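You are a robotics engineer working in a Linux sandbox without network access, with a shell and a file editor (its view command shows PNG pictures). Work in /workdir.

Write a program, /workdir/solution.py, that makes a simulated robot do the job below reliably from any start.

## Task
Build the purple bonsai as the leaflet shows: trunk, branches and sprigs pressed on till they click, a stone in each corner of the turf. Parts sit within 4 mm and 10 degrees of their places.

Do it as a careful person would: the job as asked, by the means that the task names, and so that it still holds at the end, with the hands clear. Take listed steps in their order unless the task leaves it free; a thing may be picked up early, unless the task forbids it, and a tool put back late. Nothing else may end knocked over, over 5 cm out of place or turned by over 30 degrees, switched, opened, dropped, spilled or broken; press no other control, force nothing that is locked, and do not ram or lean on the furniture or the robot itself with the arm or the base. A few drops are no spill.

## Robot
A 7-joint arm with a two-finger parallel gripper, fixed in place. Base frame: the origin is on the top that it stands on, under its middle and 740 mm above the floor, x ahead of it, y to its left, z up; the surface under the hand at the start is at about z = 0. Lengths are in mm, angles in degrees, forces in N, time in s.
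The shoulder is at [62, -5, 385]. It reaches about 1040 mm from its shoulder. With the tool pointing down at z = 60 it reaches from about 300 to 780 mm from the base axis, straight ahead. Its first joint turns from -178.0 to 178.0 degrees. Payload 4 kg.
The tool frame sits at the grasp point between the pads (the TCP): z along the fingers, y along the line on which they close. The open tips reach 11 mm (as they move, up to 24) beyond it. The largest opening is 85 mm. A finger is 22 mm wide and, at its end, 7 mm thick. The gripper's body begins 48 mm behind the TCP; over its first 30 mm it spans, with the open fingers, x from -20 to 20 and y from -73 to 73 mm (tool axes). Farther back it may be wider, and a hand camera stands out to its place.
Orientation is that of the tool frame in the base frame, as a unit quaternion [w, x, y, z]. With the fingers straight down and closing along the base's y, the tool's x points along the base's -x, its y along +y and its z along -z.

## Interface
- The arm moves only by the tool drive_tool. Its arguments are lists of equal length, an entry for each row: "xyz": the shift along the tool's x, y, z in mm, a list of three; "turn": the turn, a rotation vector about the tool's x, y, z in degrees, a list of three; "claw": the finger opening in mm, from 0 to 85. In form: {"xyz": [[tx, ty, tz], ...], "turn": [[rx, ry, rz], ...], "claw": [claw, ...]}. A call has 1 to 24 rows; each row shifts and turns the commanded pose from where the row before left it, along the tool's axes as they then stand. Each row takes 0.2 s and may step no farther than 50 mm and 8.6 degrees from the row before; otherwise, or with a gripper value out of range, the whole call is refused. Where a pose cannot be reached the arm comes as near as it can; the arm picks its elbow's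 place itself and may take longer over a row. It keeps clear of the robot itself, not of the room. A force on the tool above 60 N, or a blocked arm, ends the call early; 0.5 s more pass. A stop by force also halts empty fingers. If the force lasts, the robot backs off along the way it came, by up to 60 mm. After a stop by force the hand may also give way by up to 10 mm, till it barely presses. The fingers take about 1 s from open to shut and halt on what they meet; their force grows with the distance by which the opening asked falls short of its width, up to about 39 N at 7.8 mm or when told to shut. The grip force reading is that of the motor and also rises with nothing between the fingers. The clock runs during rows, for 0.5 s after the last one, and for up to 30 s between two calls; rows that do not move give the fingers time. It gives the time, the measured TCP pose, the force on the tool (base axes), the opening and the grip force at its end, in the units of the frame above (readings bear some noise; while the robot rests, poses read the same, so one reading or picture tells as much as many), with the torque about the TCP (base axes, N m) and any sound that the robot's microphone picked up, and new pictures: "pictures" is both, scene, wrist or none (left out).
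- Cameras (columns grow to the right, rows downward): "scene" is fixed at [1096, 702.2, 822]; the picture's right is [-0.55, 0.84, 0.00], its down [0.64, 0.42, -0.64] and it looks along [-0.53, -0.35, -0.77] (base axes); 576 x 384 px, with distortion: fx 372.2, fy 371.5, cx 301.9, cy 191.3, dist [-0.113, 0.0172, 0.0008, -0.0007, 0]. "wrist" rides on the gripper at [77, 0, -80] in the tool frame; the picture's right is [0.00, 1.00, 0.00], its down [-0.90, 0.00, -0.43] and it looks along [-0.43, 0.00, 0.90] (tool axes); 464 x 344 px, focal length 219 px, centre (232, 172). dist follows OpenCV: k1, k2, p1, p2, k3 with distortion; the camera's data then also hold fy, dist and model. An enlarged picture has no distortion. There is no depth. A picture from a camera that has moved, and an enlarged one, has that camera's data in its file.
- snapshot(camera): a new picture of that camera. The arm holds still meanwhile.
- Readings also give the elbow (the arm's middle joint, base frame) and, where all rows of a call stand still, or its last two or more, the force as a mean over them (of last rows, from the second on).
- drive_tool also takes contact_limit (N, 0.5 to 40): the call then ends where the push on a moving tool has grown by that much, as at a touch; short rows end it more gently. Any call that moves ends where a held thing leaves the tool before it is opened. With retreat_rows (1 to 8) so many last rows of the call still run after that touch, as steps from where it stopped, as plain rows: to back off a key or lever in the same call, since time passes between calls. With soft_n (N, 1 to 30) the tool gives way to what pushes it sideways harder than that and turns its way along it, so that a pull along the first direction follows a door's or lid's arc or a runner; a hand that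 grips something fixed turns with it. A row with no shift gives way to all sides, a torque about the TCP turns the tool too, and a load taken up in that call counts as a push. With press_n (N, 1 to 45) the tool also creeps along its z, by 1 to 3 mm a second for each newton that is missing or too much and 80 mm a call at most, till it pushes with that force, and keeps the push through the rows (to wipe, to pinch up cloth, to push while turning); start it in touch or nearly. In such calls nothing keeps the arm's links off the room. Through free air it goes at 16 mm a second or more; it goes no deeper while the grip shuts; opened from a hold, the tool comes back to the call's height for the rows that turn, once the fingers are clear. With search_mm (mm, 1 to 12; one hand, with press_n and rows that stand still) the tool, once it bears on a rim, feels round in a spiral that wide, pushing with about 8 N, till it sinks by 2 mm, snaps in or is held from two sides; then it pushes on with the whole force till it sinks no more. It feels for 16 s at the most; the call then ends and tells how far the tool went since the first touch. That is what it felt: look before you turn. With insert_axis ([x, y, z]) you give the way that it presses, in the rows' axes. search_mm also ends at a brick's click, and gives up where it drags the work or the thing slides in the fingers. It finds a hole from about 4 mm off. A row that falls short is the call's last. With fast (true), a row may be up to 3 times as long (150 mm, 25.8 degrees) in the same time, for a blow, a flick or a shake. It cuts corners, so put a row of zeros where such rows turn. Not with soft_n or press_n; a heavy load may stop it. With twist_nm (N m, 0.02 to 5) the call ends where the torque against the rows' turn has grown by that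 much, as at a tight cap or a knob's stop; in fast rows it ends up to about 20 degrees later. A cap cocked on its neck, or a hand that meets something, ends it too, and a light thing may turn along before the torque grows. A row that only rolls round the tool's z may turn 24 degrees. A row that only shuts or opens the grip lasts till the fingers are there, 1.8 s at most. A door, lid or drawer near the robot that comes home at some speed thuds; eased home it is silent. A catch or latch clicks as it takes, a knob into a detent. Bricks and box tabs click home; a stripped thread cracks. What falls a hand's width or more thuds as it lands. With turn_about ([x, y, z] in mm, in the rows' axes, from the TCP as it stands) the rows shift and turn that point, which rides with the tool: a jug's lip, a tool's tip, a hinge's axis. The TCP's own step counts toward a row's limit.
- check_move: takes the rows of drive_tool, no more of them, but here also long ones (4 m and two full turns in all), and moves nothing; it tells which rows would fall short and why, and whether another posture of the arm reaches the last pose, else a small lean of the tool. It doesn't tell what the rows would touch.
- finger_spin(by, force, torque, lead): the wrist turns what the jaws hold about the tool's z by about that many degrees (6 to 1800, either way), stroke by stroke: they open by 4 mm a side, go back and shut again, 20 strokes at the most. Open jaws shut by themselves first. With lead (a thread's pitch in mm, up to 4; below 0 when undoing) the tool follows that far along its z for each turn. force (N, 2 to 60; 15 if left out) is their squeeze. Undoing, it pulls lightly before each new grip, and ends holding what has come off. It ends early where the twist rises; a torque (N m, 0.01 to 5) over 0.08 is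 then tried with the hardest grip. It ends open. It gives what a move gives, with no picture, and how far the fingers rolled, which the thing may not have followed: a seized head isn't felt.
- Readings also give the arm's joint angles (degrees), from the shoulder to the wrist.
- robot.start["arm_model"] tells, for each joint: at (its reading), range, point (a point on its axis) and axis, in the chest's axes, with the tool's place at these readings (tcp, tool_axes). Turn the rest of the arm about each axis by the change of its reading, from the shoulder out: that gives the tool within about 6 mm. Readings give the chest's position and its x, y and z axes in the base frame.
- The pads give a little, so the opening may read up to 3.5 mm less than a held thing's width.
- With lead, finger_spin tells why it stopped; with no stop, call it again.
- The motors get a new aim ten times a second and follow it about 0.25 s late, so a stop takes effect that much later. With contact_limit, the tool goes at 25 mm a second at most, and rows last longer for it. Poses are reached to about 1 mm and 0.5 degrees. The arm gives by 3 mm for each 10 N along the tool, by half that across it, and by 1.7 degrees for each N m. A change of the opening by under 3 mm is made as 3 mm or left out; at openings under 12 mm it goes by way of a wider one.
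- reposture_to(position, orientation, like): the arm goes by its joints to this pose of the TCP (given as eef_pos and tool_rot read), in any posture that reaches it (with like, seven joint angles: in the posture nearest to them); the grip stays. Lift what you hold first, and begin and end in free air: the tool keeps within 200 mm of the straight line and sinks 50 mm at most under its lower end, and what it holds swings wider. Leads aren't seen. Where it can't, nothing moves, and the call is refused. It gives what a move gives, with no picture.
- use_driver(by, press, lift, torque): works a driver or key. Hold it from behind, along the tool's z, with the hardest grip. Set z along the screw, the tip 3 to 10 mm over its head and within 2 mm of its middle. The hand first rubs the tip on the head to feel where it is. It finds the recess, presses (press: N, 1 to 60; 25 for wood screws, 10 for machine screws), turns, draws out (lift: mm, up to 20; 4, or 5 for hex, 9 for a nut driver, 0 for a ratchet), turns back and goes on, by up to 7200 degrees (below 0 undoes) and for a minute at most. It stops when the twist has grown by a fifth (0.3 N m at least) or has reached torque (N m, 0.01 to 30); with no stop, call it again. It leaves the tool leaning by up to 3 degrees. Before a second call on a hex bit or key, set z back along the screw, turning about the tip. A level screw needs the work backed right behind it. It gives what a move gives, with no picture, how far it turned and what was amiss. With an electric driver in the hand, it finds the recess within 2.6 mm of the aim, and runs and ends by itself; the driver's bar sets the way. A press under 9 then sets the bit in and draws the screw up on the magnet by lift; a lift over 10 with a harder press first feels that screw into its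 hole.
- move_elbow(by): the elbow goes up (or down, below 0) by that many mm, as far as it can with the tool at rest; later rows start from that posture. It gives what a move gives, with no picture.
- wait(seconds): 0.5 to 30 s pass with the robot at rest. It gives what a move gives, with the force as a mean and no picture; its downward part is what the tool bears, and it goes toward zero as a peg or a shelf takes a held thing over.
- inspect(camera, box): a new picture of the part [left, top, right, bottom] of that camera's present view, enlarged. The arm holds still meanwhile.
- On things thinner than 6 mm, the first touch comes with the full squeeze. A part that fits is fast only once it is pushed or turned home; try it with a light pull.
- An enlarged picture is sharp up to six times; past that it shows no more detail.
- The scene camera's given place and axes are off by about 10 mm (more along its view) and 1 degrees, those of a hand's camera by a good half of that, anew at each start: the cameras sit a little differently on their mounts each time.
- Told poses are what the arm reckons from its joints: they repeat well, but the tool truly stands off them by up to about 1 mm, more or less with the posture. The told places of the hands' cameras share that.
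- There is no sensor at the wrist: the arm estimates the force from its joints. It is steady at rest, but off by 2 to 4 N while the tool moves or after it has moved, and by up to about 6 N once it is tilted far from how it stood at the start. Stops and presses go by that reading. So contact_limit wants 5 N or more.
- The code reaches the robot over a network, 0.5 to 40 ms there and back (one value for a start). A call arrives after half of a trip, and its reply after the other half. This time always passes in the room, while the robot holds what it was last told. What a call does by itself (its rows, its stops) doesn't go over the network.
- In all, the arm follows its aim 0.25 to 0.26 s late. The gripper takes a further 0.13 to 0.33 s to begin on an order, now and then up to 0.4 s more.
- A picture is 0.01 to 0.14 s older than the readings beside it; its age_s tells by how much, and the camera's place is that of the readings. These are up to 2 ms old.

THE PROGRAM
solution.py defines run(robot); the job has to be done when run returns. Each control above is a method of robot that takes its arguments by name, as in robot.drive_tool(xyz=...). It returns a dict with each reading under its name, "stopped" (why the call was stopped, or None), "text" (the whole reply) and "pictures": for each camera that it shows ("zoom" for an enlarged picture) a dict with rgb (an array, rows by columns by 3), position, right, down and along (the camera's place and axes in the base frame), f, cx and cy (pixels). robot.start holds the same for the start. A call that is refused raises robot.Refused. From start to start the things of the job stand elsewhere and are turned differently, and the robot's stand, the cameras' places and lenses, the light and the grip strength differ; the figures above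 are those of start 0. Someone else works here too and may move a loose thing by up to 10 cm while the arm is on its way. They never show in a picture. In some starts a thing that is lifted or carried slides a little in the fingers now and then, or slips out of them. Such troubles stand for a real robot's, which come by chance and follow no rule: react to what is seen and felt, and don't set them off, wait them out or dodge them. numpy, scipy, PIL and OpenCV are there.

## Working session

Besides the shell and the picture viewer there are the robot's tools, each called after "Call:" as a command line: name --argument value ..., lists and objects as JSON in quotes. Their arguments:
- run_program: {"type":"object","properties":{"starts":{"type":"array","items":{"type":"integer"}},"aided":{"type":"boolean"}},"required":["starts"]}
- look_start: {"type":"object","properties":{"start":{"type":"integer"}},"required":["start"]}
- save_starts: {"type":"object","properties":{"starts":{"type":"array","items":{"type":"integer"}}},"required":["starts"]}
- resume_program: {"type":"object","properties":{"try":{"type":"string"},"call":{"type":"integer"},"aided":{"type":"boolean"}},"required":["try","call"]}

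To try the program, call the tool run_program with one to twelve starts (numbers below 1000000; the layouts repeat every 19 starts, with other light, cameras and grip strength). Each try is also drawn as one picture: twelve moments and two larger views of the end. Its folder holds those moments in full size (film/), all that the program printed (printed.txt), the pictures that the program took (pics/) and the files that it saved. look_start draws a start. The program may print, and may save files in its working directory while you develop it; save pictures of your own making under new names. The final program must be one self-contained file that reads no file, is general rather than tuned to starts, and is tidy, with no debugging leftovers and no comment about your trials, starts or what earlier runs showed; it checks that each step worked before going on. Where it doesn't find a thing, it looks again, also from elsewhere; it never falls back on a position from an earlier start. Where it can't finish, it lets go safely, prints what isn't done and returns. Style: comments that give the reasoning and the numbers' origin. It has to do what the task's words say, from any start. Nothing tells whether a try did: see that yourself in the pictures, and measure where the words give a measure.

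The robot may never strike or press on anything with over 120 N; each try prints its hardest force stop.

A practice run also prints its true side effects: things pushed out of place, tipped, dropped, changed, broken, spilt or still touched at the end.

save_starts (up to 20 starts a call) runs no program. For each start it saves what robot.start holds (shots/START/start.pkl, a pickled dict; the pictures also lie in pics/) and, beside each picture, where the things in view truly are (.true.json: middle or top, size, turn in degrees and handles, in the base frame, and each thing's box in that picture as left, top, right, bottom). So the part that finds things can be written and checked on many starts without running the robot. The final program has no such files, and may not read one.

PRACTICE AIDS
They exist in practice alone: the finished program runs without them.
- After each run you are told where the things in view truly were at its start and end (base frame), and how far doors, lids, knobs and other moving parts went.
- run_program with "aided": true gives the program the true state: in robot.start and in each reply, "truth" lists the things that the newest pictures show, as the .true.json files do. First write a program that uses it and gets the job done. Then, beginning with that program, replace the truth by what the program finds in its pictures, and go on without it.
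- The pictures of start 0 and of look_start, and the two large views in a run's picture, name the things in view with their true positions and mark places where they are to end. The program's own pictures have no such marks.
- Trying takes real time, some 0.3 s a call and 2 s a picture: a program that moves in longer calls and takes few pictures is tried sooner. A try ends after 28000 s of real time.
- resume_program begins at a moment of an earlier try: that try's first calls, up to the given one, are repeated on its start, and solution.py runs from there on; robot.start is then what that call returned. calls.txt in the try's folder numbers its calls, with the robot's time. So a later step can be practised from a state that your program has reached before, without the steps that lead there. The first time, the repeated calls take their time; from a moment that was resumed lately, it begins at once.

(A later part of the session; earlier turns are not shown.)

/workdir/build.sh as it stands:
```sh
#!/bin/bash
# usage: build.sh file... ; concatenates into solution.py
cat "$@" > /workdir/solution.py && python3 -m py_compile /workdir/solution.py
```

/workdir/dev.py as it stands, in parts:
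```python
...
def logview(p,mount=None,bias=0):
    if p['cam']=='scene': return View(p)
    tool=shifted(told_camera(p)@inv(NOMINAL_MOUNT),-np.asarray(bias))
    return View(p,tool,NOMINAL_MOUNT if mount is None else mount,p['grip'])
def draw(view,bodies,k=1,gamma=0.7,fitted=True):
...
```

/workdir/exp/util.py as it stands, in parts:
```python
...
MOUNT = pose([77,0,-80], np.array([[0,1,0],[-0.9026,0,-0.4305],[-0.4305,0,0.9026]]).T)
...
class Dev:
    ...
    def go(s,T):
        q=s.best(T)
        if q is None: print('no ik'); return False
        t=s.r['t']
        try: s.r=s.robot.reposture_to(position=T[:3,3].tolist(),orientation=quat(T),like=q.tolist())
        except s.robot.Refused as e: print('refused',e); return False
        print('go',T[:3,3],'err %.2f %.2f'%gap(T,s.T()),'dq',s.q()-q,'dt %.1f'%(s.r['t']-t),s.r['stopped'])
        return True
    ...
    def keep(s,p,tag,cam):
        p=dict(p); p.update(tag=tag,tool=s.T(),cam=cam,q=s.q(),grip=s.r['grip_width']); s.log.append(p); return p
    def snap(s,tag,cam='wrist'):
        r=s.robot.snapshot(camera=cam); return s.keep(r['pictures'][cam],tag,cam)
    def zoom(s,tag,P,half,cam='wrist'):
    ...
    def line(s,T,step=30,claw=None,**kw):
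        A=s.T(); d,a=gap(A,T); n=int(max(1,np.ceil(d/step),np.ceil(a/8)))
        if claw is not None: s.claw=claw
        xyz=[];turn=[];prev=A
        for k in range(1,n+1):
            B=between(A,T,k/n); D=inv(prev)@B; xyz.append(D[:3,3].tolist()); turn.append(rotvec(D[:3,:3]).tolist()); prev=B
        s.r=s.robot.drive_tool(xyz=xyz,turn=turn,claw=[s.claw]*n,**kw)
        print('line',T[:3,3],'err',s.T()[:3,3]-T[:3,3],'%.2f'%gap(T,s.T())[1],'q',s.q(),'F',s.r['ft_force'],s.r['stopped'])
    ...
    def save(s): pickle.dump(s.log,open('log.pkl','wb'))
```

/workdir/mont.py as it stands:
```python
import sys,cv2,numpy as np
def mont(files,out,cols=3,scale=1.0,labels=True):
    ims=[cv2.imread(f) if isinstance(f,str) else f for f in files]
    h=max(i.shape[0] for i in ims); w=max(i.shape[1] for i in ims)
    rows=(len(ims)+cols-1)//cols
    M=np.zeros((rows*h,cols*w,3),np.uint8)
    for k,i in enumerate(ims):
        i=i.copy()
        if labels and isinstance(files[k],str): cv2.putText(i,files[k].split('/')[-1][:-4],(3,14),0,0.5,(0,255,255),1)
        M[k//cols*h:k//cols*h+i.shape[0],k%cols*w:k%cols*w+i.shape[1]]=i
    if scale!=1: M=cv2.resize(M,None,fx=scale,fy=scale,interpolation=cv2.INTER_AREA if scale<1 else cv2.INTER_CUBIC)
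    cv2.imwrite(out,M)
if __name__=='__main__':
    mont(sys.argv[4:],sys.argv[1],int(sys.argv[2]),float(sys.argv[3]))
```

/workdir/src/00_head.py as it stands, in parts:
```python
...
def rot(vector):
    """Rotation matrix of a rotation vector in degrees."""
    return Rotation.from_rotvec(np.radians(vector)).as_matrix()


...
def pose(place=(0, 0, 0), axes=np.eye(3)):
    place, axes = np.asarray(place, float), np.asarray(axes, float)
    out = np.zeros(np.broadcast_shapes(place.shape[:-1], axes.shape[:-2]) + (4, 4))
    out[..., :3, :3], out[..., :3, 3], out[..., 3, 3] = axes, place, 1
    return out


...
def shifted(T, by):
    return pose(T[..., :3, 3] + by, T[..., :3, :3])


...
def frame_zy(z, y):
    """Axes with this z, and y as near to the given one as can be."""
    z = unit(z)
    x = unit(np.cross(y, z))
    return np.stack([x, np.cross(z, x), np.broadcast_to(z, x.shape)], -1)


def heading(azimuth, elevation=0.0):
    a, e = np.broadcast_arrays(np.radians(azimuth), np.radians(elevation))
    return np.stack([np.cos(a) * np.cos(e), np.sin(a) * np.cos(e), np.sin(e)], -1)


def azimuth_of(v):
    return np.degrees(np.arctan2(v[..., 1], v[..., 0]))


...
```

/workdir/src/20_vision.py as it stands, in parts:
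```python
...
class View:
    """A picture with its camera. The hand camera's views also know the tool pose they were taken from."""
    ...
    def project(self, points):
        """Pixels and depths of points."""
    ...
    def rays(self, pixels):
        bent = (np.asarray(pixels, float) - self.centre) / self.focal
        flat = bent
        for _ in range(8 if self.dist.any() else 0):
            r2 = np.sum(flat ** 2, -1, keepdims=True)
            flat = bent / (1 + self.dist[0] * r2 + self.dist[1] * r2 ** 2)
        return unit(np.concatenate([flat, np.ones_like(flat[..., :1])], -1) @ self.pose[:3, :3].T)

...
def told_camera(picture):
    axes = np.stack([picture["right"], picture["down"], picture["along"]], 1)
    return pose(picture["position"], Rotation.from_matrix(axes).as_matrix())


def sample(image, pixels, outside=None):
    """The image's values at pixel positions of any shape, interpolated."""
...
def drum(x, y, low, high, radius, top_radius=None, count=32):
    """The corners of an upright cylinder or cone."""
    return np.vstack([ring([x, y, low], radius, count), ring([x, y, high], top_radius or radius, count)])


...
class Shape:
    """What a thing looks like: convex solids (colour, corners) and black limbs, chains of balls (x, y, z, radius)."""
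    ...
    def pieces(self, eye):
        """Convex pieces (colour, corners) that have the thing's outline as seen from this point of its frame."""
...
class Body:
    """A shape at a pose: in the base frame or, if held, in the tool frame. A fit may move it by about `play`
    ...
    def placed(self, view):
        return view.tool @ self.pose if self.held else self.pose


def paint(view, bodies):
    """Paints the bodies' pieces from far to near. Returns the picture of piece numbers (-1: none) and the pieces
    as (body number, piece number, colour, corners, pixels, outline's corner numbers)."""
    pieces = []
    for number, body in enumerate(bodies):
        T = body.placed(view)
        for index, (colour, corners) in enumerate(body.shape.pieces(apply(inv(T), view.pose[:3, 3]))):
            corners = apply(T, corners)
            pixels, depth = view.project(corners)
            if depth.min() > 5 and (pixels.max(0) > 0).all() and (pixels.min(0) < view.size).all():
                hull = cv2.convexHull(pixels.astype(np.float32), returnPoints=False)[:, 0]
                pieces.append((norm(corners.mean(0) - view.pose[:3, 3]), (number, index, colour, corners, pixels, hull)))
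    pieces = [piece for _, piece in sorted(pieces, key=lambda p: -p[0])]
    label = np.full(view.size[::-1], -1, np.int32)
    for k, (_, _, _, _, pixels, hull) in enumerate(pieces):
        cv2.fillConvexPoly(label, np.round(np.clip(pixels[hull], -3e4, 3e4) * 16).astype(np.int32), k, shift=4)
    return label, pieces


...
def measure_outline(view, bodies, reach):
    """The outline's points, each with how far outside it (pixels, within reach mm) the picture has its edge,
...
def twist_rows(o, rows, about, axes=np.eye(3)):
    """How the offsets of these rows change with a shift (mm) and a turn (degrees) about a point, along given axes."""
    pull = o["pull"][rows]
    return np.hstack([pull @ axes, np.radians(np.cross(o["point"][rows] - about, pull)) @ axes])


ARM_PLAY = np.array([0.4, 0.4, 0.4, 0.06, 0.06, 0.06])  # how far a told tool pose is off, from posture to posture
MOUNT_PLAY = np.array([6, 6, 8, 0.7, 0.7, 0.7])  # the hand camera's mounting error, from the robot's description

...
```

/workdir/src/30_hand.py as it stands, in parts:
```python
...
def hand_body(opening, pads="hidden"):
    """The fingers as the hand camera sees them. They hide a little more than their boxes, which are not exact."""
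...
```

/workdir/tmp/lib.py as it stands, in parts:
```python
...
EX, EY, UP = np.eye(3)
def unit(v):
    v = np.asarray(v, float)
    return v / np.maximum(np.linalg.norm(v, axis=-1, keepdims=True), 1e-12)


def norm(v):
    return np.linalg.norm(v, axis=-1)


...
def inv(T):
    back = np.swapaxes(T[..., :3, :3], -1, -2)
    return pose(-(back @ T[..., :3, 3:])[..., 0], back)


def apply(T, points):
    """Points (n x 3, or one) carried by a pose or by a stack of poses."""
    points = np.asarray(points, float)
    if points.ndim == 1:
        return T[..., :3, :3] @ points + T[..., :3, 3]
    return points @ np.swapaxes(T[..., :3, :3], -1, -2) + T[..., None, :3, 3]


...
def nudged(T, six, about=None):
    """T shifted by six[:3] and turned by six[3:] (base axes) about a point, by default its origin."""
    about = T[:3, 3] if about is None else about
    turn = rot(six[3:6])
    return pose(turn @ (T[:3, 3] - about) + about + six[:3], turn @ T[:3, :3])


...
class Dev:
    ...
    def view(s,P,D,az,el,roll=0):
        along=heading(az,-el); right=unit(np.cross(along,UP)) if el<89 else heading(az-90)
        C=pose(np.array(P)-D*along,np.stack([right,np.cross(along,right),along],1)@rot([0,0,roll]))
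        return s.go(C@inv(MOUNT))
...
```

View /workdir/tmp/m.png

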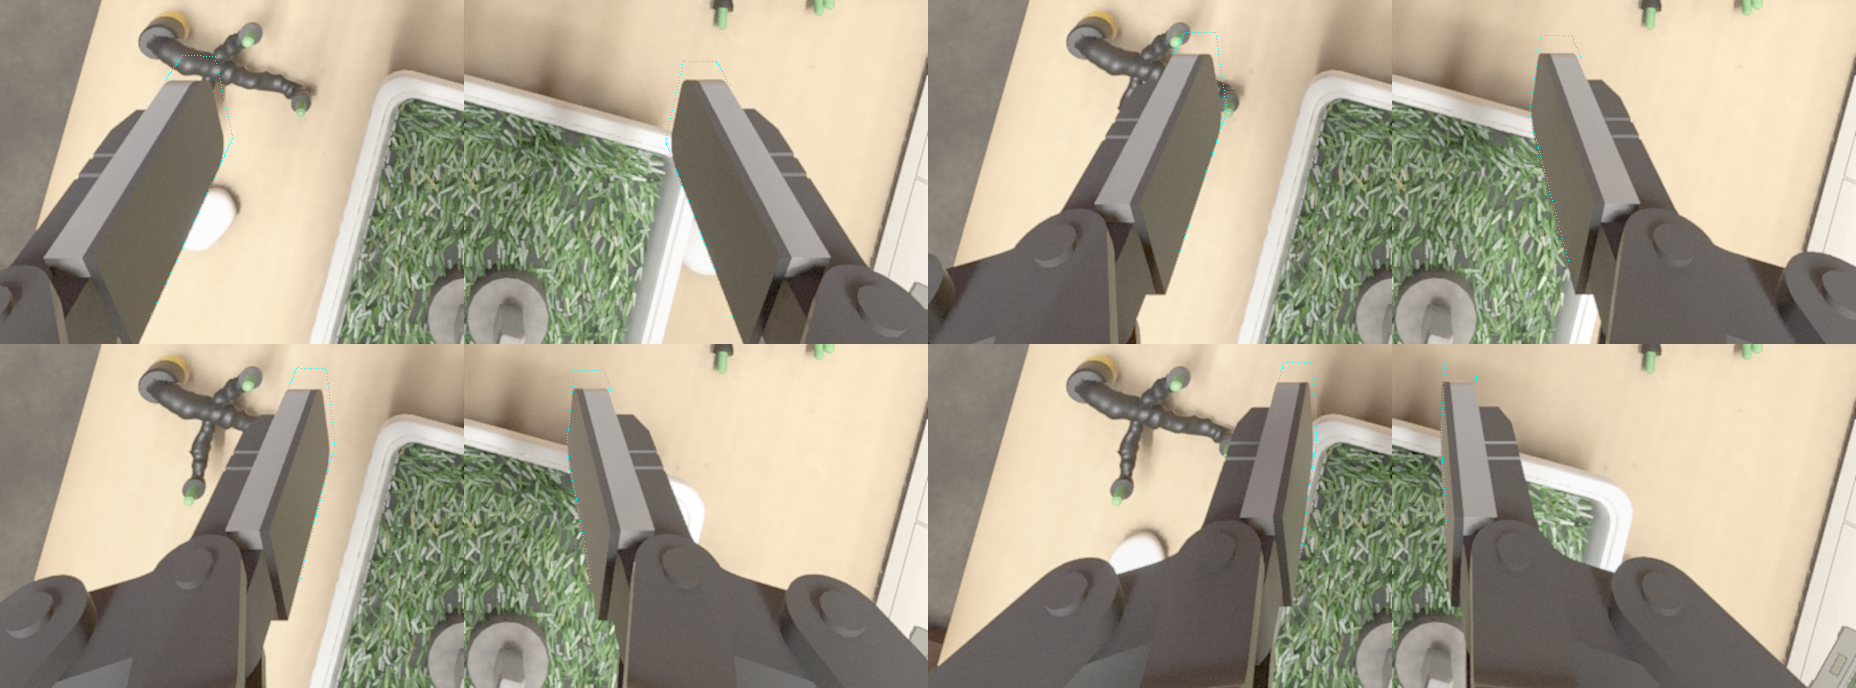

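```bash
cd /workdir; cat > exp/e3.py <<'E'
def run(robot):
    d=Dev(robot); t0=time.time()
    d.keep(robot.start['pictures']['scene'],'start','scene')
    T=robot.start['truth']; T=T['things'] if isinstance(T,dict) else T
    P=np.array([t['centre'] for t in T if t['name']=='tree planter'][0]); P[2]=70
    az=azimuth_of(P)
    def rest(): d.r=robot.wait(seconds=0.5)
    d.line(shifted(d.T(),[0,0,60]))
    def tool_axes(a,tilt,roll): return frame_zy(heading(a,tilt-90),heading(a+90))@rot([0,0,roll])
    for a,r,tilt,roll in [(az,430,0,0),(az,600,25,180),(az,430,0,180),(az+40,380,0,180),(az+80,380,0,180)]:
        if d.go(pose(heading(a)*r+[0,0,400],tool_axes(a,tilt,roll))): rest(); d.snap('over')
    d.snap('over','scene')
    for tilt,roll,D in [(0,180,330),(40,180,300),(0,90,300),(25,90,260),(0,0,330),(-15,0,260),(20,-90,300),(0,-90,260)]:
        R=tool_axes(az,tilt,roll); C=pose([0,0,0],R)@MOUNT
        T=pose(P-D*C[:3,2]-C[:3,3],R)
        if d.go(T): rest(); d.snap('cal'); d.zoom('calz',P,125)
    d.save(); print(time.time()-t0)
E
./build.sh src/00_head.py src/10_kin.py exp/util.py exp/e3.py
```

```text
(no output)
```

Call:
run_program --starts '[0,5,10,18]' --aided true

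```text
start 0: the program ran to its end; ended at 69 s after 43 calls; force stops 0; side effects: none; picture: runs/006_start0/film.png
truly, at the start (base frame, mm): tree planter middle [520.0, 240.0, 41.0], turned 180.0 degrees; marble stone middle [475.0, 112.0, 10.0], turned 51.0 degrees; marble stone middle [510.0, 390.0, 10.0], turned -35.0 degrees; marble stone middle [563.0, 132.0, 10.0], turned 49.0 degrees; marble stone middle [377.0, 359.0, 10.0], turned -33.0 degrees; wrapped trunk middle [884.0, 372.0, 45.0], turned -109.0 degrees; long branch middle [885.0, 226.0, 50.0], turned -174.0 degrees; short branch middle [598.0, 395.0, 26.0], turned -100.0 degrees; forked branch middle [732.0, 135.0, 23.0], turned 127.0 degrees; round sprig middle [43.0, 350.0, 21.0], turned 30.0 degrees; round sprig middle [343.0, 189.0, 21.0], turned 171.0 degrees; round sprig middle [76.0, 444.0, 21.0], turned -176.0 degrees; round sprig middle [358.0, 291.0, 21.0], turned -80.0 degrees; round sprig middle [220.0, 317.0, 44.0], turned 180.0 degrees; round sprig middle [379.0, 436.0, 21.0], turned -139.0 degrees; round sprig middle [263.0, 455.0, 21.0], turned 144.0 degrees
truly, at the end (base frame, mm): tree planter middle [520.0, 240.0, 41.0], turned 180.0 degrees; marble stone middle [475.0, 112.0, 10.0], turned 51.0 degrees; marble stone middle [510.0, 390.0, 10.0], turned -35.0 degrees; marble stone middle [563.0, 132.0, 10.0], turned 49.0 degrees; marble stone middle [377.0, 359.0, 10.0], turned -33.0 degrees; wrapped trunk middle [884.0, 372.0, 45.0], turned -109.0 degrees; long branch middle [885.0, 226.0, 50.0], turned -174.0 degrees; short branch middle [598.0, 395.0, 26.0], turned -100.0 degrees; forked branch middle [732.0, 135.0, 23.0], turned 127.0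 degrees; round sprig middle [43.0, 350.0, 21.0], turned 30.0 degrees; round sprig middle [343.0, 189.0, 21.0], turned 171.0 degrees; round sprig middle [76.0, 444.0, 21.0], turned -176.0 degrees; round sprig middle [358.0, 291.0, 21.0], turned -80.0 degrees; round sprig middle [220.0, 317.0, 44.0], turned 180.0 degrees; round sprig middle [379.0, 436.0, 21.0], turned -139.0 degrees; round sprig middle [263.0, 455.0, 21.0], turned 144.0 degrees
line [518.6 -68.4 395.4] err [-0.2  0.2  0.2] 0.16 q [  25.1   27.6   54.    82.4  -22.4   81.2 -150.8] F [1.1, 0.2, -0.3] None
go [390.4 180.2 400. ] err 0.77 0.24 dq [-1.2 -0.5 -2.2 -0.1  1.  -0.1 -1.3] dt 2.9 None
go [544.8 251.4 400. ] err 0.95 0.25 dq [-3.2 -1.  -4.6 -0.2  2.5 -0.4 -2.1] dt 9.9 None
go [390.4 180.2 400. ] err 0.41 0.24 dq [ 0.7 -0.2  0.9  0.  -0.2 -0.1  0.1] dt 2.8 None
go [161.9 343.8 400. ] err 0.68 0.26 dq [-2.8  0.2 -3.6 -0.2  0.8  0.1 -0.8] dt 2.7 None
refused it found no way there; nothing moved
go [579.1 267.3 287.9] err 0.76 0.17 dq [-0.3 -0.  -0.4  0.1  0.1 -0.2 -0. ] dt 3.0 None
no ik
go [498.1 287.4 260.8] err 0.57 0.29 dq [-1.  -0.1 -1.9  0.2  1.4 -0.2 -1.1] dt 4.9 None
go [446.  244.3 210.2] err 0.17 0.05 dq [ 0.5 -0.1  0.6  0.1 -1.3 -0.1  1.2] dt 3.5 None
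go [460.9 212.7 287.9] err 0.48 0.17 dq [-0.8  0.2 -1.3  0.2  0.8 -0.  -0.7] dt 7.0 None
go [525.7 242.6 228.4] err 1.29 0.23 dq [-0.4 -0.  -0.8  0.1  0.6 -0.1 -0.5] dt 2.8 None
go [482.6 165.3 249.3] err 0.46 0.18 dq [ 1.1 -0.   1.3 -0.2 -1.2  0.4  1.2] dt 13.9 None
go [534.6 208.3 224.7] err 0.61 0.20 dq [ 0.9 -0.   1.5 -0.  -1.1  0.1  0.7] dt 2.5 None
41.07823157310486

start 5: the program ran to its end; ended at 76 s after 49 calls; force stops 0; side effects: none; picture: runs/006_start5/film.png
truly, at the start (base frame, mm): tree planter middle [536.0, -228.0, 41.0], turned 119.0 degrees; marble stone middle [731.0, -210.0, 10.0], turned 103.0 degrees; marble stone middle [351.0, -240.0, 10.0], turned 115.0 degrees; marble stone middle [565.0, -43.0, 10.0], turned -154.0 degrees; marble stone middle [690.0, -164.0, 10.0], turned -90.0 degrees; wrapped trunk middle [822.0, -583.0, 35.0], turned -73.0 degrees; long branch middle [800.0, -441.0, 50.0], turned 121.0 degrees; short branch middle [940.0, -411.0, 33.0], turned -171.0 degrees; forked branch middle [636.0, -541.0, 20.0], turned 52.0 degrees; round sprig middle [524.0, 137.0, 21.0], turned 39.0 degrees; round sprig middle [384.0, 253.0, 21.0], turned -156.0 degrees; round sprig middle [396.0, 127.0, 35.0], turned 97.0 degrees; round sprig middle [633.0, 30.0, 21.0], turned -23.0 degrees; round sprig middle [442.0, -109.0, 21.0], turned -26.0 degrees; round sprig middle [515.0, 5.0, 21.0], turned 81.0 degrees; round sprig middle [686.0, -38.0, 21.0], turned 79.0 degrees
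truly, at the end (base frame, mm): tree planter middle [536.0, -228.0, 41.0], turned 119.0 degrees; marble stone middle [731.0, -210.0, 10.0], turned 103.0 degrees; marble stone middle [351.0, -240.0, 10.0], turned 115.0 degrees; marble stone middle [565.0, -43.0, 10.0], turned -154.0 degrees; marble stone middle [690.0, -164.0, 10.0], turned -90.0 degrees; wrapped trunk middle [822.0, -583.0, 35.0], turned -73.0 degrees; long branch middle [800.0, -441.0, 50.0], turned 121.0 degrees; short branch middle [940.0, -411.0, 33.0], turned -171.0 degrees; forked branch middle [636.0, -541.0, 20.0], turned 52.0 degrees; round sprig middle [524.0, 137.0, 21.0], turned 39.0 degrees; round sprig middle [384.0, 253.0, 21.0], turned -156.0 degrees; round sprig middle [396.0, 127.0, 35.0], turned 97.0 degrees; round sprig middle [633.0, 30.0, 21.0], turned -23.0 degrees; round sprig middle [442.0, -109.0, 21.0], turned -26.0 degrees; round sprig middle [515.0, 5.0, 21.0], turned 81.0 degrees; round sprig middle [686.0, -38.0, 21.0], turned 79.0 degrees
line [491.9 171.4 390.2] err [-0.2  0.   0.4] 0.11 q [ -6.7  28.8 -46.   80.4  20.6  79.3 140.6] F [0.4, -0.7, 1.2] None
go [ 395.7 -168.3  400. ] err 0.46 0.32 dq [-0.4  0.3 -0.5 -0.1  0.1  0.1  0.1] dt 3.7 None
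go [ 552.1 -234.9  400. ] err 0.48 0.28 dq [ 2.6 -1.1  4.2 -0.1 -3.  -0.5  2.5] dt 9.8 None
go [ 395.7 -168.3  400. ] err 0.49 0.16 dq [ 2.1 -1.   3.6 -0.1 -1.6 -0.3  1.8] dt 2.1 None
go [363.5 110.8 400. ] err 0.91 0.12 dq [ 1.3 -1.9  3.1  0.1 -2.  -0.6  2.3] dt 2.0 None
go [207.2 318.5 400. ] err 0.41 0.27 dq [ 0.9 -0.9  2.1 -0.1 -1.3 -0.4  1.4] dt 3.2 None
go [ 595.9 -253.5  287.9] err 0.29 0.16 dq [ 0.1 -0.1  0.3  0.1 -0.3 -0.1  0.2] dt 3.7 None
go [ 459.9 -195.6  249.7] err 0.32 0.30 dq [ 0.1 -0.  -0.1 -0.1 -0.5  0.3  0.2] dt 5.4 None
go [ 556.4 -180.   260.8] err 1.36 0.31 dq [ 0.5 -0.2  0.6  0.3 -0.3 -0.4  0.3] dt 5.4 None
go [ 489.5 -170.3  210.2] err 0.50 0.27 dq [ 0.3  0.   0.1 -0.1  0.6  0.2 -0.9] dt 3.7 None
go [ 476.1 -202.5  287.9] err 0.54 0.20 dq [-0.1 -0.  -0.1  0.1  0.   0.   0.1] dt 5.3 None
go [ 541.8 -230.5  228.4] err 0.53 0.27 dq [-0.2  0.5 -0.6 -0.6  0.5  0.6 -0.3] dt 2.1 None
go [ 455.5 -250.4  249.3] err 0.64 0.38 dq [ 2.1 -0.1  2.5 -0.  -1.7  0.3  1.6] dt 12.7 None
go [ 522.3 -260.1  224.7] err 0.38 0.12 dq [ 0.4 -0.   0.7 -0.1 -0.5  0.2  0.4] dt 2.5 None
44.48994827270508

start 10: the program ran to its end; ended at 59 s after 42 calls; force stops 0; side effects: none; picture: runs/006_start10/film.png
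truly, at the start (base frame, mm): tree planter middle [520.0, 140.0, 41.0], turned 180.0 degrees; marble stone middle [603.0, -2.0, 10.0], turned -165.0 degrees; marble stone middle [485.0, -7.0, 10.0], turned -69.0 degrees; marble stone middle [534.0, 348.0, 10.0], turned 99.0 degrees; marble stone middle [556.0, 291.0, 10.0], turned -142.0 degrees; wrapped trunk middle [929.0, 325.0, 45.0], turned 122.0 degrees; long branch middle [769.0, 81.0, 32.0], turned -58.0 degrees; short branch middle [764.0, 344.0, 32.0], turned 73.0 degrees; forked branch middle [639.0, 305.0, 20.0], turned 84.0 degrees; round sprig middle [418.0, 355.0, 21.0], turned -20.0 degrees; round sprig middle [355.0, 181.0, 21.0], turned -45.0 degrees; round sprig middle [139.0, 363.0, 21.0], turned -19.0 degrees; round sprig middle [468.0, 263.0, 21.0], turned -55.0 degrees; round sprig middle [302.0, 358.0, 21.0], turned -72.0 degrees; round sprig middle [63.0, 229.0, 30.0], turned -92.0 degrees; round sprig middle [258.0, -17.0, 21.0], turned -85.0 degrees
truly, at the end (base frame, mm): tree planter middle [520.0, 140.0, 41.0], turned 180.0 degrees; marble stone middle [603.0, -2.0, 10.0], turned -165.0 degrees; marble stone middle [485.0, -7.0, 10.0], turned -69.0 degrees; marble stone middle [534.0, 348.0, 10.0], turned 99.0 degrees; marble stone middle [556.0, 291.0, 10.0], turned -142.0 degrees; wrapped trunk middle [929.0, 325.0, 45.0], turned 122.0 degrees; long branch middle [769.0, 81.0, 32.0], turned -58.0 degrees; short branch middle [764.0, 344.0, 32.0], turned 73.0 degrees; forked branch middle [639.0, 305.0, 20.0], turned 84.0 degrees; round sprig middle [418.0, 355.0, 21.0], turned -20.0 degrees; round sprig middle [355.0, 181.0, 21.0], turned -45.0 degrees; round sprig middle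 [139.0, 363.0, 21.0], turned -19.0 degrees; round sprig middle [468.0, 263.0, 21.0], turned -55.0 degrees; round sprig middle [302.0, 358.0, 21.0], turned -72.0 degrees; round sprig middle [63.0, 229.0, 30.0], turned -92.0 degrees; round sprig middle [258.0, -17.0, 21.0], turned -85.0 degrees
line [545.1  89.7 351.1] err [0.1 0.  0.2] 0.11 q [-17.6  35.8 -49.5  79.4  27.2  76.9 147.5] F [2.3, 1.0, -1.0] None
go [415.2 111.8 400. ] err 0.20 0.11 dq [-0.1  0.3 -0.4 -0.   0.5  0.2 -0.4] dt 1.5 None
go [579.4 156.  400. ] err 0.23 0.39 dq [ 1.9 -0.7  3.2 -0.3 -2.3 -0.3  2.2] dt 10.0 None
go [415.2 111.8 400. ] err 0.42 0.29 dq [ 1.2 -1.   2.6  0.  -1.4 -0.5  1.4] dt 2.1 None
go [217.6 311.5 400. ] err 0.47 0.16 dq [-0.   0.1  0.1 -0.  -0.1 -0.   0.2] dt 2.4 None
go [-33.6 378.5 400. ] err 0.73 0.28 dq [ 0.3 -0.4  0.6  0.3 -0.3 -0.4  0.2] dt 3.2 None
go [582.8 156.9 287.9] err 0.56 0.12 dq [-0.3  0.1 -0.5 -0.1  0.3  0.1 -0.2] dt 3.4 None
no ik
go [506.4 190.4 260.8] err 0.24 0.26 dq [-0.4 -0.  -0.6  0.1  0.6 -0.1 -0.6] dt 5.0 None
go [447.8 156.7 210.2] err 0.76 0.04 dq [ 0.3  0.1  0.5 -0.2 -2.5 -0.2  2.5] dt 5.1 None
refused it found no way there; nothing moved
go [526.1 141.6 228.4] err 0.45 0.22 dq [-0.1  0.  -0.2 -0.   0.2  0.2 -0. ] dt 5.0 None
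go [470.6  72.7 249.3] err 0.70 0.22 dq [-2.3 -0.8 -3.5 -0.3  3.1  1.  -3.1] dt 7.4 None
go [529.1 106.3 224.7] err 0.33 0.29 dq [ 1.3  0.6  2.  -0.1 -1.2 -0.6  1.2] dt 2.4 None
36.00483584403992

start 18: the program ran to its end; ended at 67 s after 45 calls; force stops 0; side effects: none; picture: runs/006_start18/film.png
truly, at the start (base frame, mm): tree planter middle [272.0, 494.0, 41.0], turned -58.0 degrees; marble stone middle [19.0, 604.0, 10.0], turned 49.0 degrees; marble stone middle [177.0, 703.0, 10.0], turned 27.0 degrees; marble stone middle [191.0, 376.0, 10.0], turned 29.0 degrees; marble stone middle [102.0, 579.0, 10.0], turned -42.0 degrees; wrapped trunk middle [649.0, 669.0, 34.0], turned -25.0 degrees; long branch middle [460.0, 749.0, 50.0], turned -145.0 degrees; short branch middle [389.0, 874.0, 32.0], turned 86.0 degrees; forked branch middle [423.0, 612.0, 29.0], turned -46.0 degrees; round sprig middle [14.0, 310.0, 35.0], turned 111.0 degrees; round sprig middle [-87.0, 489.0, 21.0], turned -142.0 degrees; round sprig middle [-15.0, 372.0, 35.0], turned -99.0 degrees; round sprig middle [141.0, 318.0, 35.0], turned -98.0 degrees; round sprig middle [61.0, 447.0, 21.0], turned 16.0 degrees; round sprig middle [-119.0, 212.0, 21.0], turned -82.0 degrees; round sprig middle [211.0, 286.0, 21.0], turned 19.0 degrees
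truly, at the end (base frame, mm): tree planter middle [272.0, 494.0, 41.0], turned -58.0 degrees; marble stone middle [19.0, 604.0, 10.0], turned 49.0 degrees; marble stone middle [177.0, 703.0, 10.0], turned 27.0 degrees; marble stone middle [191.0, 376.0, 10.0], turned 29.0 degrees; marble stone middle [102.0, 579.0, 10.0], turned -42.0 degrees; wrapped trunk middle [649.0, 669.0, 34.0], turned -25.0 degrees; long branch middle [460.0, 749.0, 50.0], turned -145.0 degrees; short branch middle [389.0, 874.0, 32.0], turned 86.0 degrees; forked branch middle [423.0, 612.0, 29.0], turned -46.0 degrees; round sprig middle [14.0, 310.0, 35.0], turned 111.0 degrees; round sprig middle [-87.0, 489.0, 21.0], turned -142.0 degrees; round sprig middle [-15.0, 372.0, 35.0], turned -99.0 degrees; round sprig middle [141.0, 318.0, 35.0], turned -98.0 degrees; round sprig middle [61.0, 447.0, 21.0], turned 16.0 degrees; round sprig middle [-119.0, 212.0, 21.0], turned -82.0 degrees; round sprig middle [211.0, 286.0, 21.0], turned 19.0 degrees
line [481.3 252.2 423.6] err [-0.4 -0.3  0.3] 0.00 q [ 17.6  26.8 -22.4  70.4   9.9  84.7 141.4] F [0.3, -0.9, 0.3] None
go [207.4 376.7 400. ] err 0.67 0.36 dq [-0.1  0.3 -0.6 -0.3  0.6  0.4 -0.5] dt 2.2 None
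go [289.4 525.6 400. ] err 0.50 0.27 dq [ 1.8 -0.7  2.8  0.  -1.8 -0.5  1.3] dt 9.9 None
go [207.4 376.7 400. ] err 0.65 0.37 dq [ 1.  -0.8  1.9  0.3 -0.8 -0.6  0.7] dt 2.0 None
refused it found no way there; nothing moved
refused it found no way there; nothing moved
go [303.4 551.  287.9] err 0.51 0.26 dq [-0.6  0.3 -1.3 -0.2  0.8  0.3 -0.2] dt 2.1 None
go [232.1 421.6 249.7] err 0.31 0.41 dq [ 0.8 -0.1  1.3 -0.3  1.5  0.9 -1.5] dt 5.5 None
go [226.3 519.2 260.8] err 0.26 0.21 dq [-1.9  0.3 -3.2 -0.3  2.2  0.2 -1.5] dt 4.8 None
go [209.9 453.6 210.2] err 0.66 0.39 dq [ 1.4  0.   1.6  0.1 -0.6 -0.6  0.5] dt 3.5 None
go [240.6 437.  287.9] err 0.61 0.37 dq [-1.   0.2 -1.8  0.3  1.4  0.  -1.4] dt 6.7 None
go [275.  499.5 228.4] err 0.62 0.10 dq [-0.5  0.2 -1.5 -0.   1.1  0.2 -0.8] dt 2.1 None
go [286.2 411.7 249.3] err 0.60 0.33 dq [ 1.5 -0.1  2.1  0.2 -2.8 -0.2  3. ] dt 13.4 None
go [302.6 477.2 224.7] err 0.19 0.12 dq [ 0.9 -0.1  1.4  0.  -1.  -0.1  0.7] dt 2.5 None
39.7734808921814
```

```bash
cd /workdir; ls runs; python3 -c "
import pickle,sys,glob
from mont import *
ims=[]
for R in sorted(glob.glob('runs/*'))[-4:]:
    L=pickle.load(open(R+'/log.pkl','rb'))
    ims+=[p['rgb'][...,::-1] for p in L if p['tag']=='over' and p['cam']=='wrist']
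mont(ims,'tmp/m.png',5,0.8)
"
```

```text
002_start5
004_start0
005_start19
006_start0
006_start10
006_start18
006_start5
```

View /workdir/tmp/m.png

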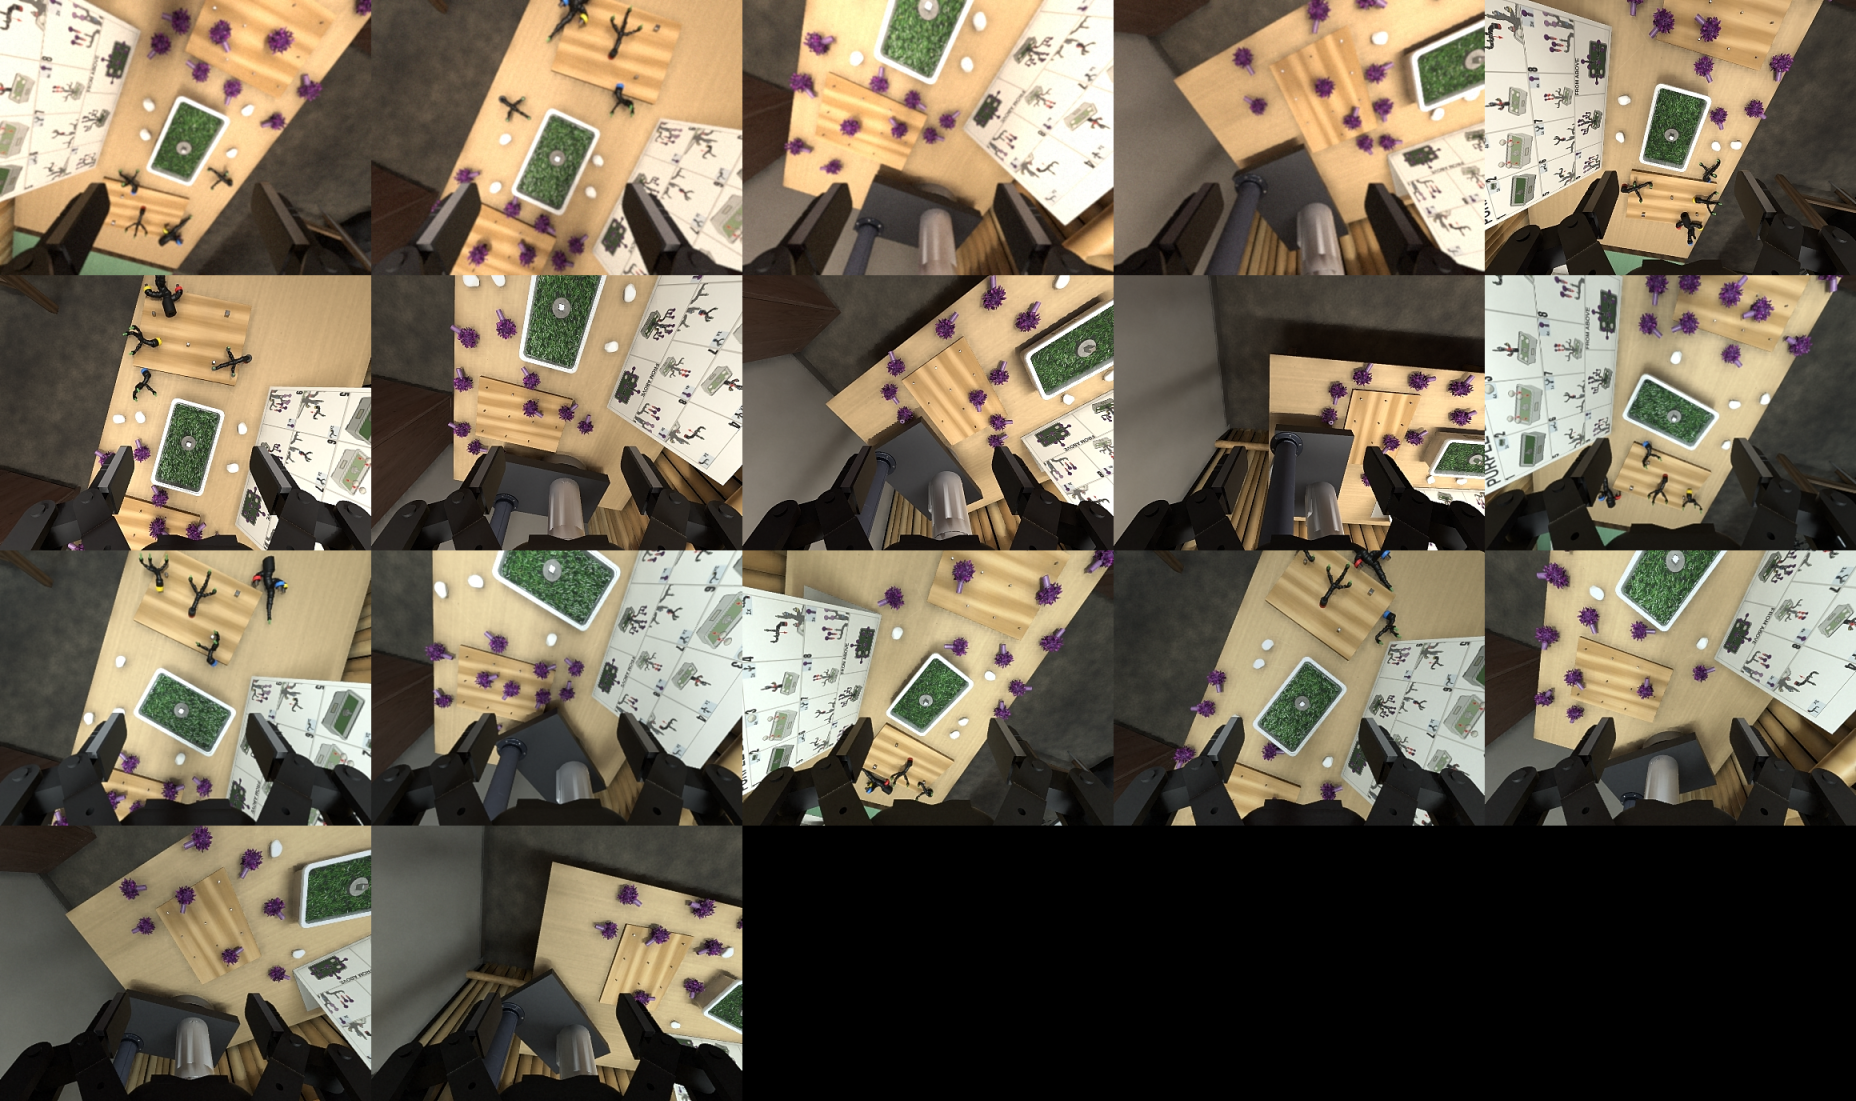

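```bash
cd /workdir
cat > tmp/ba.py <<'E'
import sys; sys.path.insert(0,'/workdir')
from dev import *
sift=cv2.SIFT_create(1200,enable_precise_upscale=True,contrastThreshold=0.02)
out={}
for R in ['006_start0','006_start5','006_start10','006_start18']:
    L=[p for p in pickle.load(open(f'runs/{R}/log.pkl','rb')) if p['cam']=='wrist']
    B=np.array([(told_camera(p)@inv(NOMINAL_MOUNT))[:3,3]-p['tool'][:3,3] for p in L]); bias=np.median(B,0); print(R,'bias',bias,B.std(0))
    V=[logview(p,bias=bias) for p in L]
    pid=np.cumsum([p['tag']!='calz' for p in L])-1
    F=[]
    for p in L:
        m=np.full((344,464),255,np.uint8)
        if p['tag']!='calz': m[215:]=0
        F.append(sift.detectAndCompute(cv2.cvtColor(p['rgb'],cv2.COLOR_RGB2GRAY),m))
    I=[];J=[];A=[];Bq=[];W=[]
    for i in range(len(V)):
        for j in range(i+1,len(V)):
            if norm(V[i].pose[:3,3]-V[j].pose[:3,3])<40: continue
            m=cv2.BFMatcher().knnMatch(F[i][1],F[j][1],k=2); m=sorted([a for a,b in m if a.distance<.75*b.distance],key=lambda a:a.distance)[:60]
            if len(m)<8: continue
            a=V[i].rays(np.array([F[i][0][x.queryIdx].pt for x in m])); b=V[j].rays(np.array([F[j][0][x.trainIdx].pt for x in m]))
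            t=V[j].pose[:3,3]-V[i].pose[:3,3]; ok=np.abs(unit(np.cross(a,b))@t)<25
            I+=[i]*ok.sum(); J+=[j]*ok.sum(); A+=list(a[ok]@V[i].pose[:3,:3]); Bq+=list(b[ok]@V[j].pose[:3,:3]); W+=[np.hypot(.25/V[i].focal[0],.25/V[j].focal[0])]*ok.sum()
    I,J,A,Bq,W=map(np.array,(I,J,A,Bq,W)); n=pid.max()+1
    def cams(x): 
        M=nudged(NOMINAL_MOUNT,x[:6]); return np.array([nudged(v.tool,x[6+6*k:12+6*k])@M for v,k in zip(V,pid)])
    def res(x,sc):
        C=cams(x); a=np.einsum('nij,nj->ni',C[I,:3,:3],A); b=np.einsum('nij,nj->ni',C[J,:3,:3],Bq); t=unit(C[J,:3,3]-C[I,:3,3])
        e=np.sum(np.cross(a,b)*t,1)/np.sqrt((norm(np.cross(t,a))**2+norm(np.cross(t,b))**2)/2)/W
        e=np.sign(e)*sc*np.sqrt(np.log1p((e/sc)**2))
        return np.r_[e*.7,x[:6]/MOUNT_PLAY,(x[6:].reshape(-1,6)/ARM_PLAY).ravel()]
    x=np.zeros(6+6*n)
    for sc in (10,3,1.5): r=least_squares(res,x,args=(sc,),max_nfev=25); x=r.x
    sd=np.sqrt(np.diag(np.linalg.inv(r.jac.T@r.jac)))
    print(len(I),'mount',x[:6],'sd',sd[:6],'med',np.median(np.abs(r.fun[:len(I)])),'jit',x[6:].reshape(-1,6).std(0))
    out[R]=dict(mount=nudged(NOMINAL_MOUNT,x[:6]),bias=bias,cams=cams(x))
pickle.dump(out,open('tmp/ba.pkl','wb'))
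E
time python3 tmp/ba.py
```

```text
006_start0 bias [-0.03  1.19  0.14] [0.14 0.19 0.19]
1652 mount [-1.82  2.93 11.65  0.02 -0.35  0.02] sd [0.31 0.22 0.74 0.03 0.04 0.08] med 0.7056316081907634 jit [0.11 0.18 0.18 0.03 0.02 0.02]
006_start5 bias [ 0.01  0.54 -4.33] [1.37 1.41 0.36]
2164 mount [  6.42  -1.83 -17.63   0.19   0.2   -0.15] sd [0.29 0.19 0.59 0.03 0.04 0.06] med 0.5611787841062463 jit [0.15 0.13 0.23 0.03 0.03 0.02]
006_start10 bias [0.35 0.93 0.05] [0.18 0.14 0.17]
725 mount [ 8.01 -5.83 -8.67 -0.01 -0.96  0.  ] sd [0.31 0.25 0.89 0.03 0.04 0.07] med 0.6576537283071906 jit [0.15 0.15 0.13 0.03 0.03 0.02]
006_start18 bias [-0.72  0.44 -0.07] [0.18 0.15 0.1 ]
3103 mount [-1.01 -0.72 -9.64 -0.09 -0.11 -0.15] sd [0.28 0.18 0.69 0.02 0.03 0.07] med 0.568708771788987 jit [0.18 0.12 0.19 0.02 0.02 0.03]
real	0m17.940s
user	0m33.991s
sys	0m0.359s
```

```bash
cd /workdir; python3 - <<'E'
import re
s=open('src/20_vision.py').read()
s=s.replace("pieces.append((norm(corners.mean(0) - view.pose[:3, 3]),","pieces.append((norm(corners - view.pose[:3, 3]).max(),")
s=s.replace("MOUNT_PLAY = np.array([6, 6, 8, 0.7, 0.7, 0.7])","MOUNT_PLAY = np.array([6, 6, 12, 0.7, 0.7, 0.7])")
s=s.replace("ARM_PLAY = np.array([0.4, 0.4, 0.4, 0.06, 0.06, 0.06])","ARM_PLAY = np.array([0.3, 0.3, 0.3, 0.05, 0.05, 0.05])")
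open('src/20_vision.py','w').write(s)
E
cat >> dev.py <<'E'
def baviews(R,tags):
    ba=pickle.load(open('/workdir/tmp/ba.pkl','rb'))[R]
    L=[p for p in pickle.load(open(f'/workdir/runs/{R}/log.pkl','rb')) if p['cam']=='wrist']
    V=[]
    for p,C in zip(L,ba['cams']):
        if p['tag'] in tags: V.append(View(p,C@inv(ba['mount']),ba['mount'],p['grip']))
    return V
def shapefit(make,theta,sigma,sets,reaches,extra=None,hand=hand_body,view_play=ARM_PLAY,verbose=True):
    """sets: list of (body,views[,others]); joint GN over theta, body poses, view jitter + dilation"""
    theta=np.array(theta,float); t0=theta.copy(); nt=len(theta); sigma=np.broadcast_to(sigma,theta.shape)
    allv=[v for s in sets for v in s[1]]; cam0={id(v):(v.pose,v.tool) for v in allv}; jit={id(v):np.zeros(7) for v in allv}
    for reach in reaches:
        shape=make(theta); alts=[make(theta+0.05*np.eye(nt)[k]) for k in range(nt)]
        N=nt+6*len(sets)+7*len(allv); H=np.zeros((N,N)); g=np.zeros(N)
        H[range(nt),range(nt)]=sigma**-2.; g[:nt]=(t0-theta)/sigma**2
        if extra:
            e0=extra(theta); E=np.array([(extra(theta+0.05*np.eye(nt)[k])-e0)/0.05 for k in range(nt)]).T; H[:nt,:nt]+=E.T@E; g[:nt]-=E.T@e0
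        c=nt+6*len(sets); errs=[]
        for si,s in enumerate(sets):
            b=s[0]; b.shape=shape; sl=slice(nt+6*si,nt+6*si+6); H[sl,sl]+=np.diag(b.play**-2.)
            for v in s[1]:
                pl=np.r_[view_play,0.4]; H[c:c+7,c:c+7]+=np.diag(pl**-2.); g[c:c+7]-=jit[id(v)]/pl**2
                o=measure_outline(v,[b]+(list(s[2]) if len(s)>2 else [])+([hand(v.opening)] if v.tool is not None else []),reach)
                if o is not None:
                    o={k:x[o['body']==0] for k,x in o.items()}; T=b.placed(v); eye=apply(inv(T),v.pose[:3,3]); n=len(o['offset'])
                    def pts(sh):
                        P=[p[1] for p in sh.pieces(eye)]; st=np.cumsum([0]+[len(p) for p in P])[o['piece']]; P=np.vstack(P)
                        return P[st+o['corners'][:,0]]*(1-o['share'][:,None])+P[st+o['corners'][:,1]]*o['share'][:,None]
                    if n:
                        p0=pts(shape); pull=o['pull']@T[:3,:3]; J=np.zeros((n,N))
                        for k in range(nt): J[:,k]=np.sum((pts(alts[k])-p0)*pull,1)/0.05
                        J[:,sl]=twist_rows(o,slice(None),T[:3,3],v.tool[:3,:3] if b.held else np.eye(3))
                        if not b.held: J[:,c:c+6]=-twist_rows(o,slice(None),v.pose[:3,3])
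                        J[:,c+6]=1; e=o['offset']-jit[id(v)][6]; wd=np.maximum(.3*reach*o['scale'],.5); w=o['clear']/(1+(e/wd)**2)**2/np.maximum(wd,1)**2
                        H+=J.T@(J*w[:,None]); g+=J.T@(w*e); errs+=list((e/o['scale'])[o['clear']>.5])
                c+=7
        d=np.linalg.solve(H,g); theta+=d[:nt]; c=nt+6*len(sets)
        for si,s in enumerate(sets):
            s[0].pose=nudged(s[0].pose,d[nt+6*si:nt+6*si+6])
            for v in s[1]:
                jit[id(v)]+=d[c:c+7]; c+=7; C,Tl=cam0[id(v)]; v.pose=nudged(C,jit[id(v)])
                if Tl is not None: v.tool=v.pose@inv(C)@Tl
    if verbose: print('median err mm',np.median(np.abs(errs)),len(errs),'dil',np.mean([j[6] for j in jit.values()]),'jit',np.std([j[:6] for j in jit.values()],0))
    for s in sets: s[0].shape=make(theta)
    return theta,np.sqrt(np.diag(np.linalg.inv(H)))[:nt]
def rect(v,T,xr,yr,res,grid=10,gamma=1):
    X,Y=np.meshgrid(np.arange(*xr,res),np.arange(yr[1],yr[0],-res)); P=np.stack([X,Y,0*X],-1)@T[:3,:3].T+T[:3,3]
    im=(255*(sample(v.rgb,v.project(P)[0],0)[...,::-1]/255)**gamma).astype(np.uint8).copy()
    if grid:
        for x in np.arange(np.ceil(xr[0]/grid)*grid,xr[1],grid): u=int((x-xr[0])/res); im[::2,u]=(255,255,0); cv2.putText(im,'%d'%x,(u,10),0,.33,(0,0,255))
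        for y in np.arange(np.floor(yr[1]/grid)*grid,yr[0],-grid): u=int((yr[1]-y)/res); im[u,::2]=(255,255,0); cv2.putText(im,'%d'%y,(0,u),0,.33,(0,0,255))
    return im
E
cat > tmp/t4.py <<'E'
import sys; sys.path.insert(0,'/workdir')
from dev import *
def rounded(a,b,r,z):
    A=np.arange(0,91,15.0); return np.vstack([[sx*(a-r),sy*(b-r),z]+r*heading(A+q*90) for q,(sx,sy) in enumerate([(1,1),(-1,1),(-1,-1),(1,-1)])])
def make(t):
    a,b,r,z1,z0,a2,b2,dx,dy,dz,dr,ch=t
    return Shape([('white',np.vstack([rounded(a-ch,b-ch,r-ch,z1),rounded(a,b,r,z1-ch),rounded(a,b,r,z0)])),('hidden',np.vstack([rounded(a2,b2,r,z0),rounded(a2-8,b2-8,r,0)])),('grey',drum(dx,dy,dz-.2,dz,dr))])
sets=[]
for R,(x,y,a) in {'006_start0':(520,240,180),'006_start5':(536,-228,119),'006_start10':(520,140,180),'006_start18':(272,494,-58)}.items():
    sets.append((Body(None,pose([x,y,0],rot([0,0,a])),[5,5,.001,.001,.001,5]),baviews(R,('calz',))))
t=[115,70,16,72,62,108,63,-13,0,68,18,1.5]
t,sd=shapefit(make,t,[3,3,4,10,10,.01,.01,5,5,10,3,1],sets,(6,4,3,2,1.5,1,1,.7,.7)); print(t,sd)
for b,V in sets: print(b.pose[:3,3],azimuth_of(b.pose[:3,0]))
b,V=sets[1]
mont([draw(v,[b,hand_body(85)],1,1.3) for v in V[:4]]+[rect(v,b.pose@pose([0,0,t[3]]),(-125,125),(-90,90),.54,20,1.3) for v in V[:2]]+[rect(V[0],b.pose@pose([0,0,82]),(-45,15),(-22,22),.13,5),rect(V[1],b.pose@pose([t[7],0,0],frame_zy(-EX,UP)),(-30,30),(50,95),.13,5)],'tmp/m.png',4)
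pickle.dump([s[0].pose for s in sets],open('tmp/pl.pkl','wb'))
E
time python3 tmp/t4.py
```

```text
median err mm 0.11113911247245456 7124 dil 0.035536300022536826 jit [0.21 0.15 0.23 0.03 0.04 0.01]
[114.63  69.73  14.25  73.78  58.39 108.    63.   -10.06   0.03  64.59  19.24   1.74] [0.09 0.07 0.15 0.75 0.39 0.01 0.01 0.05 0.05 0.2  0.07 0.74]
[519.07 240.24  -0.  ] 179.91647368454065
[ 535.3  -227.86    0.  ] 119.0991952288191
[520.04 139.8   -0.  ] 179.89954053385424
[272.1  494.41  -0.  ] -58.24373782634149
real	0m1.268s
user	0m2.157s
sys	0m0.123s
```

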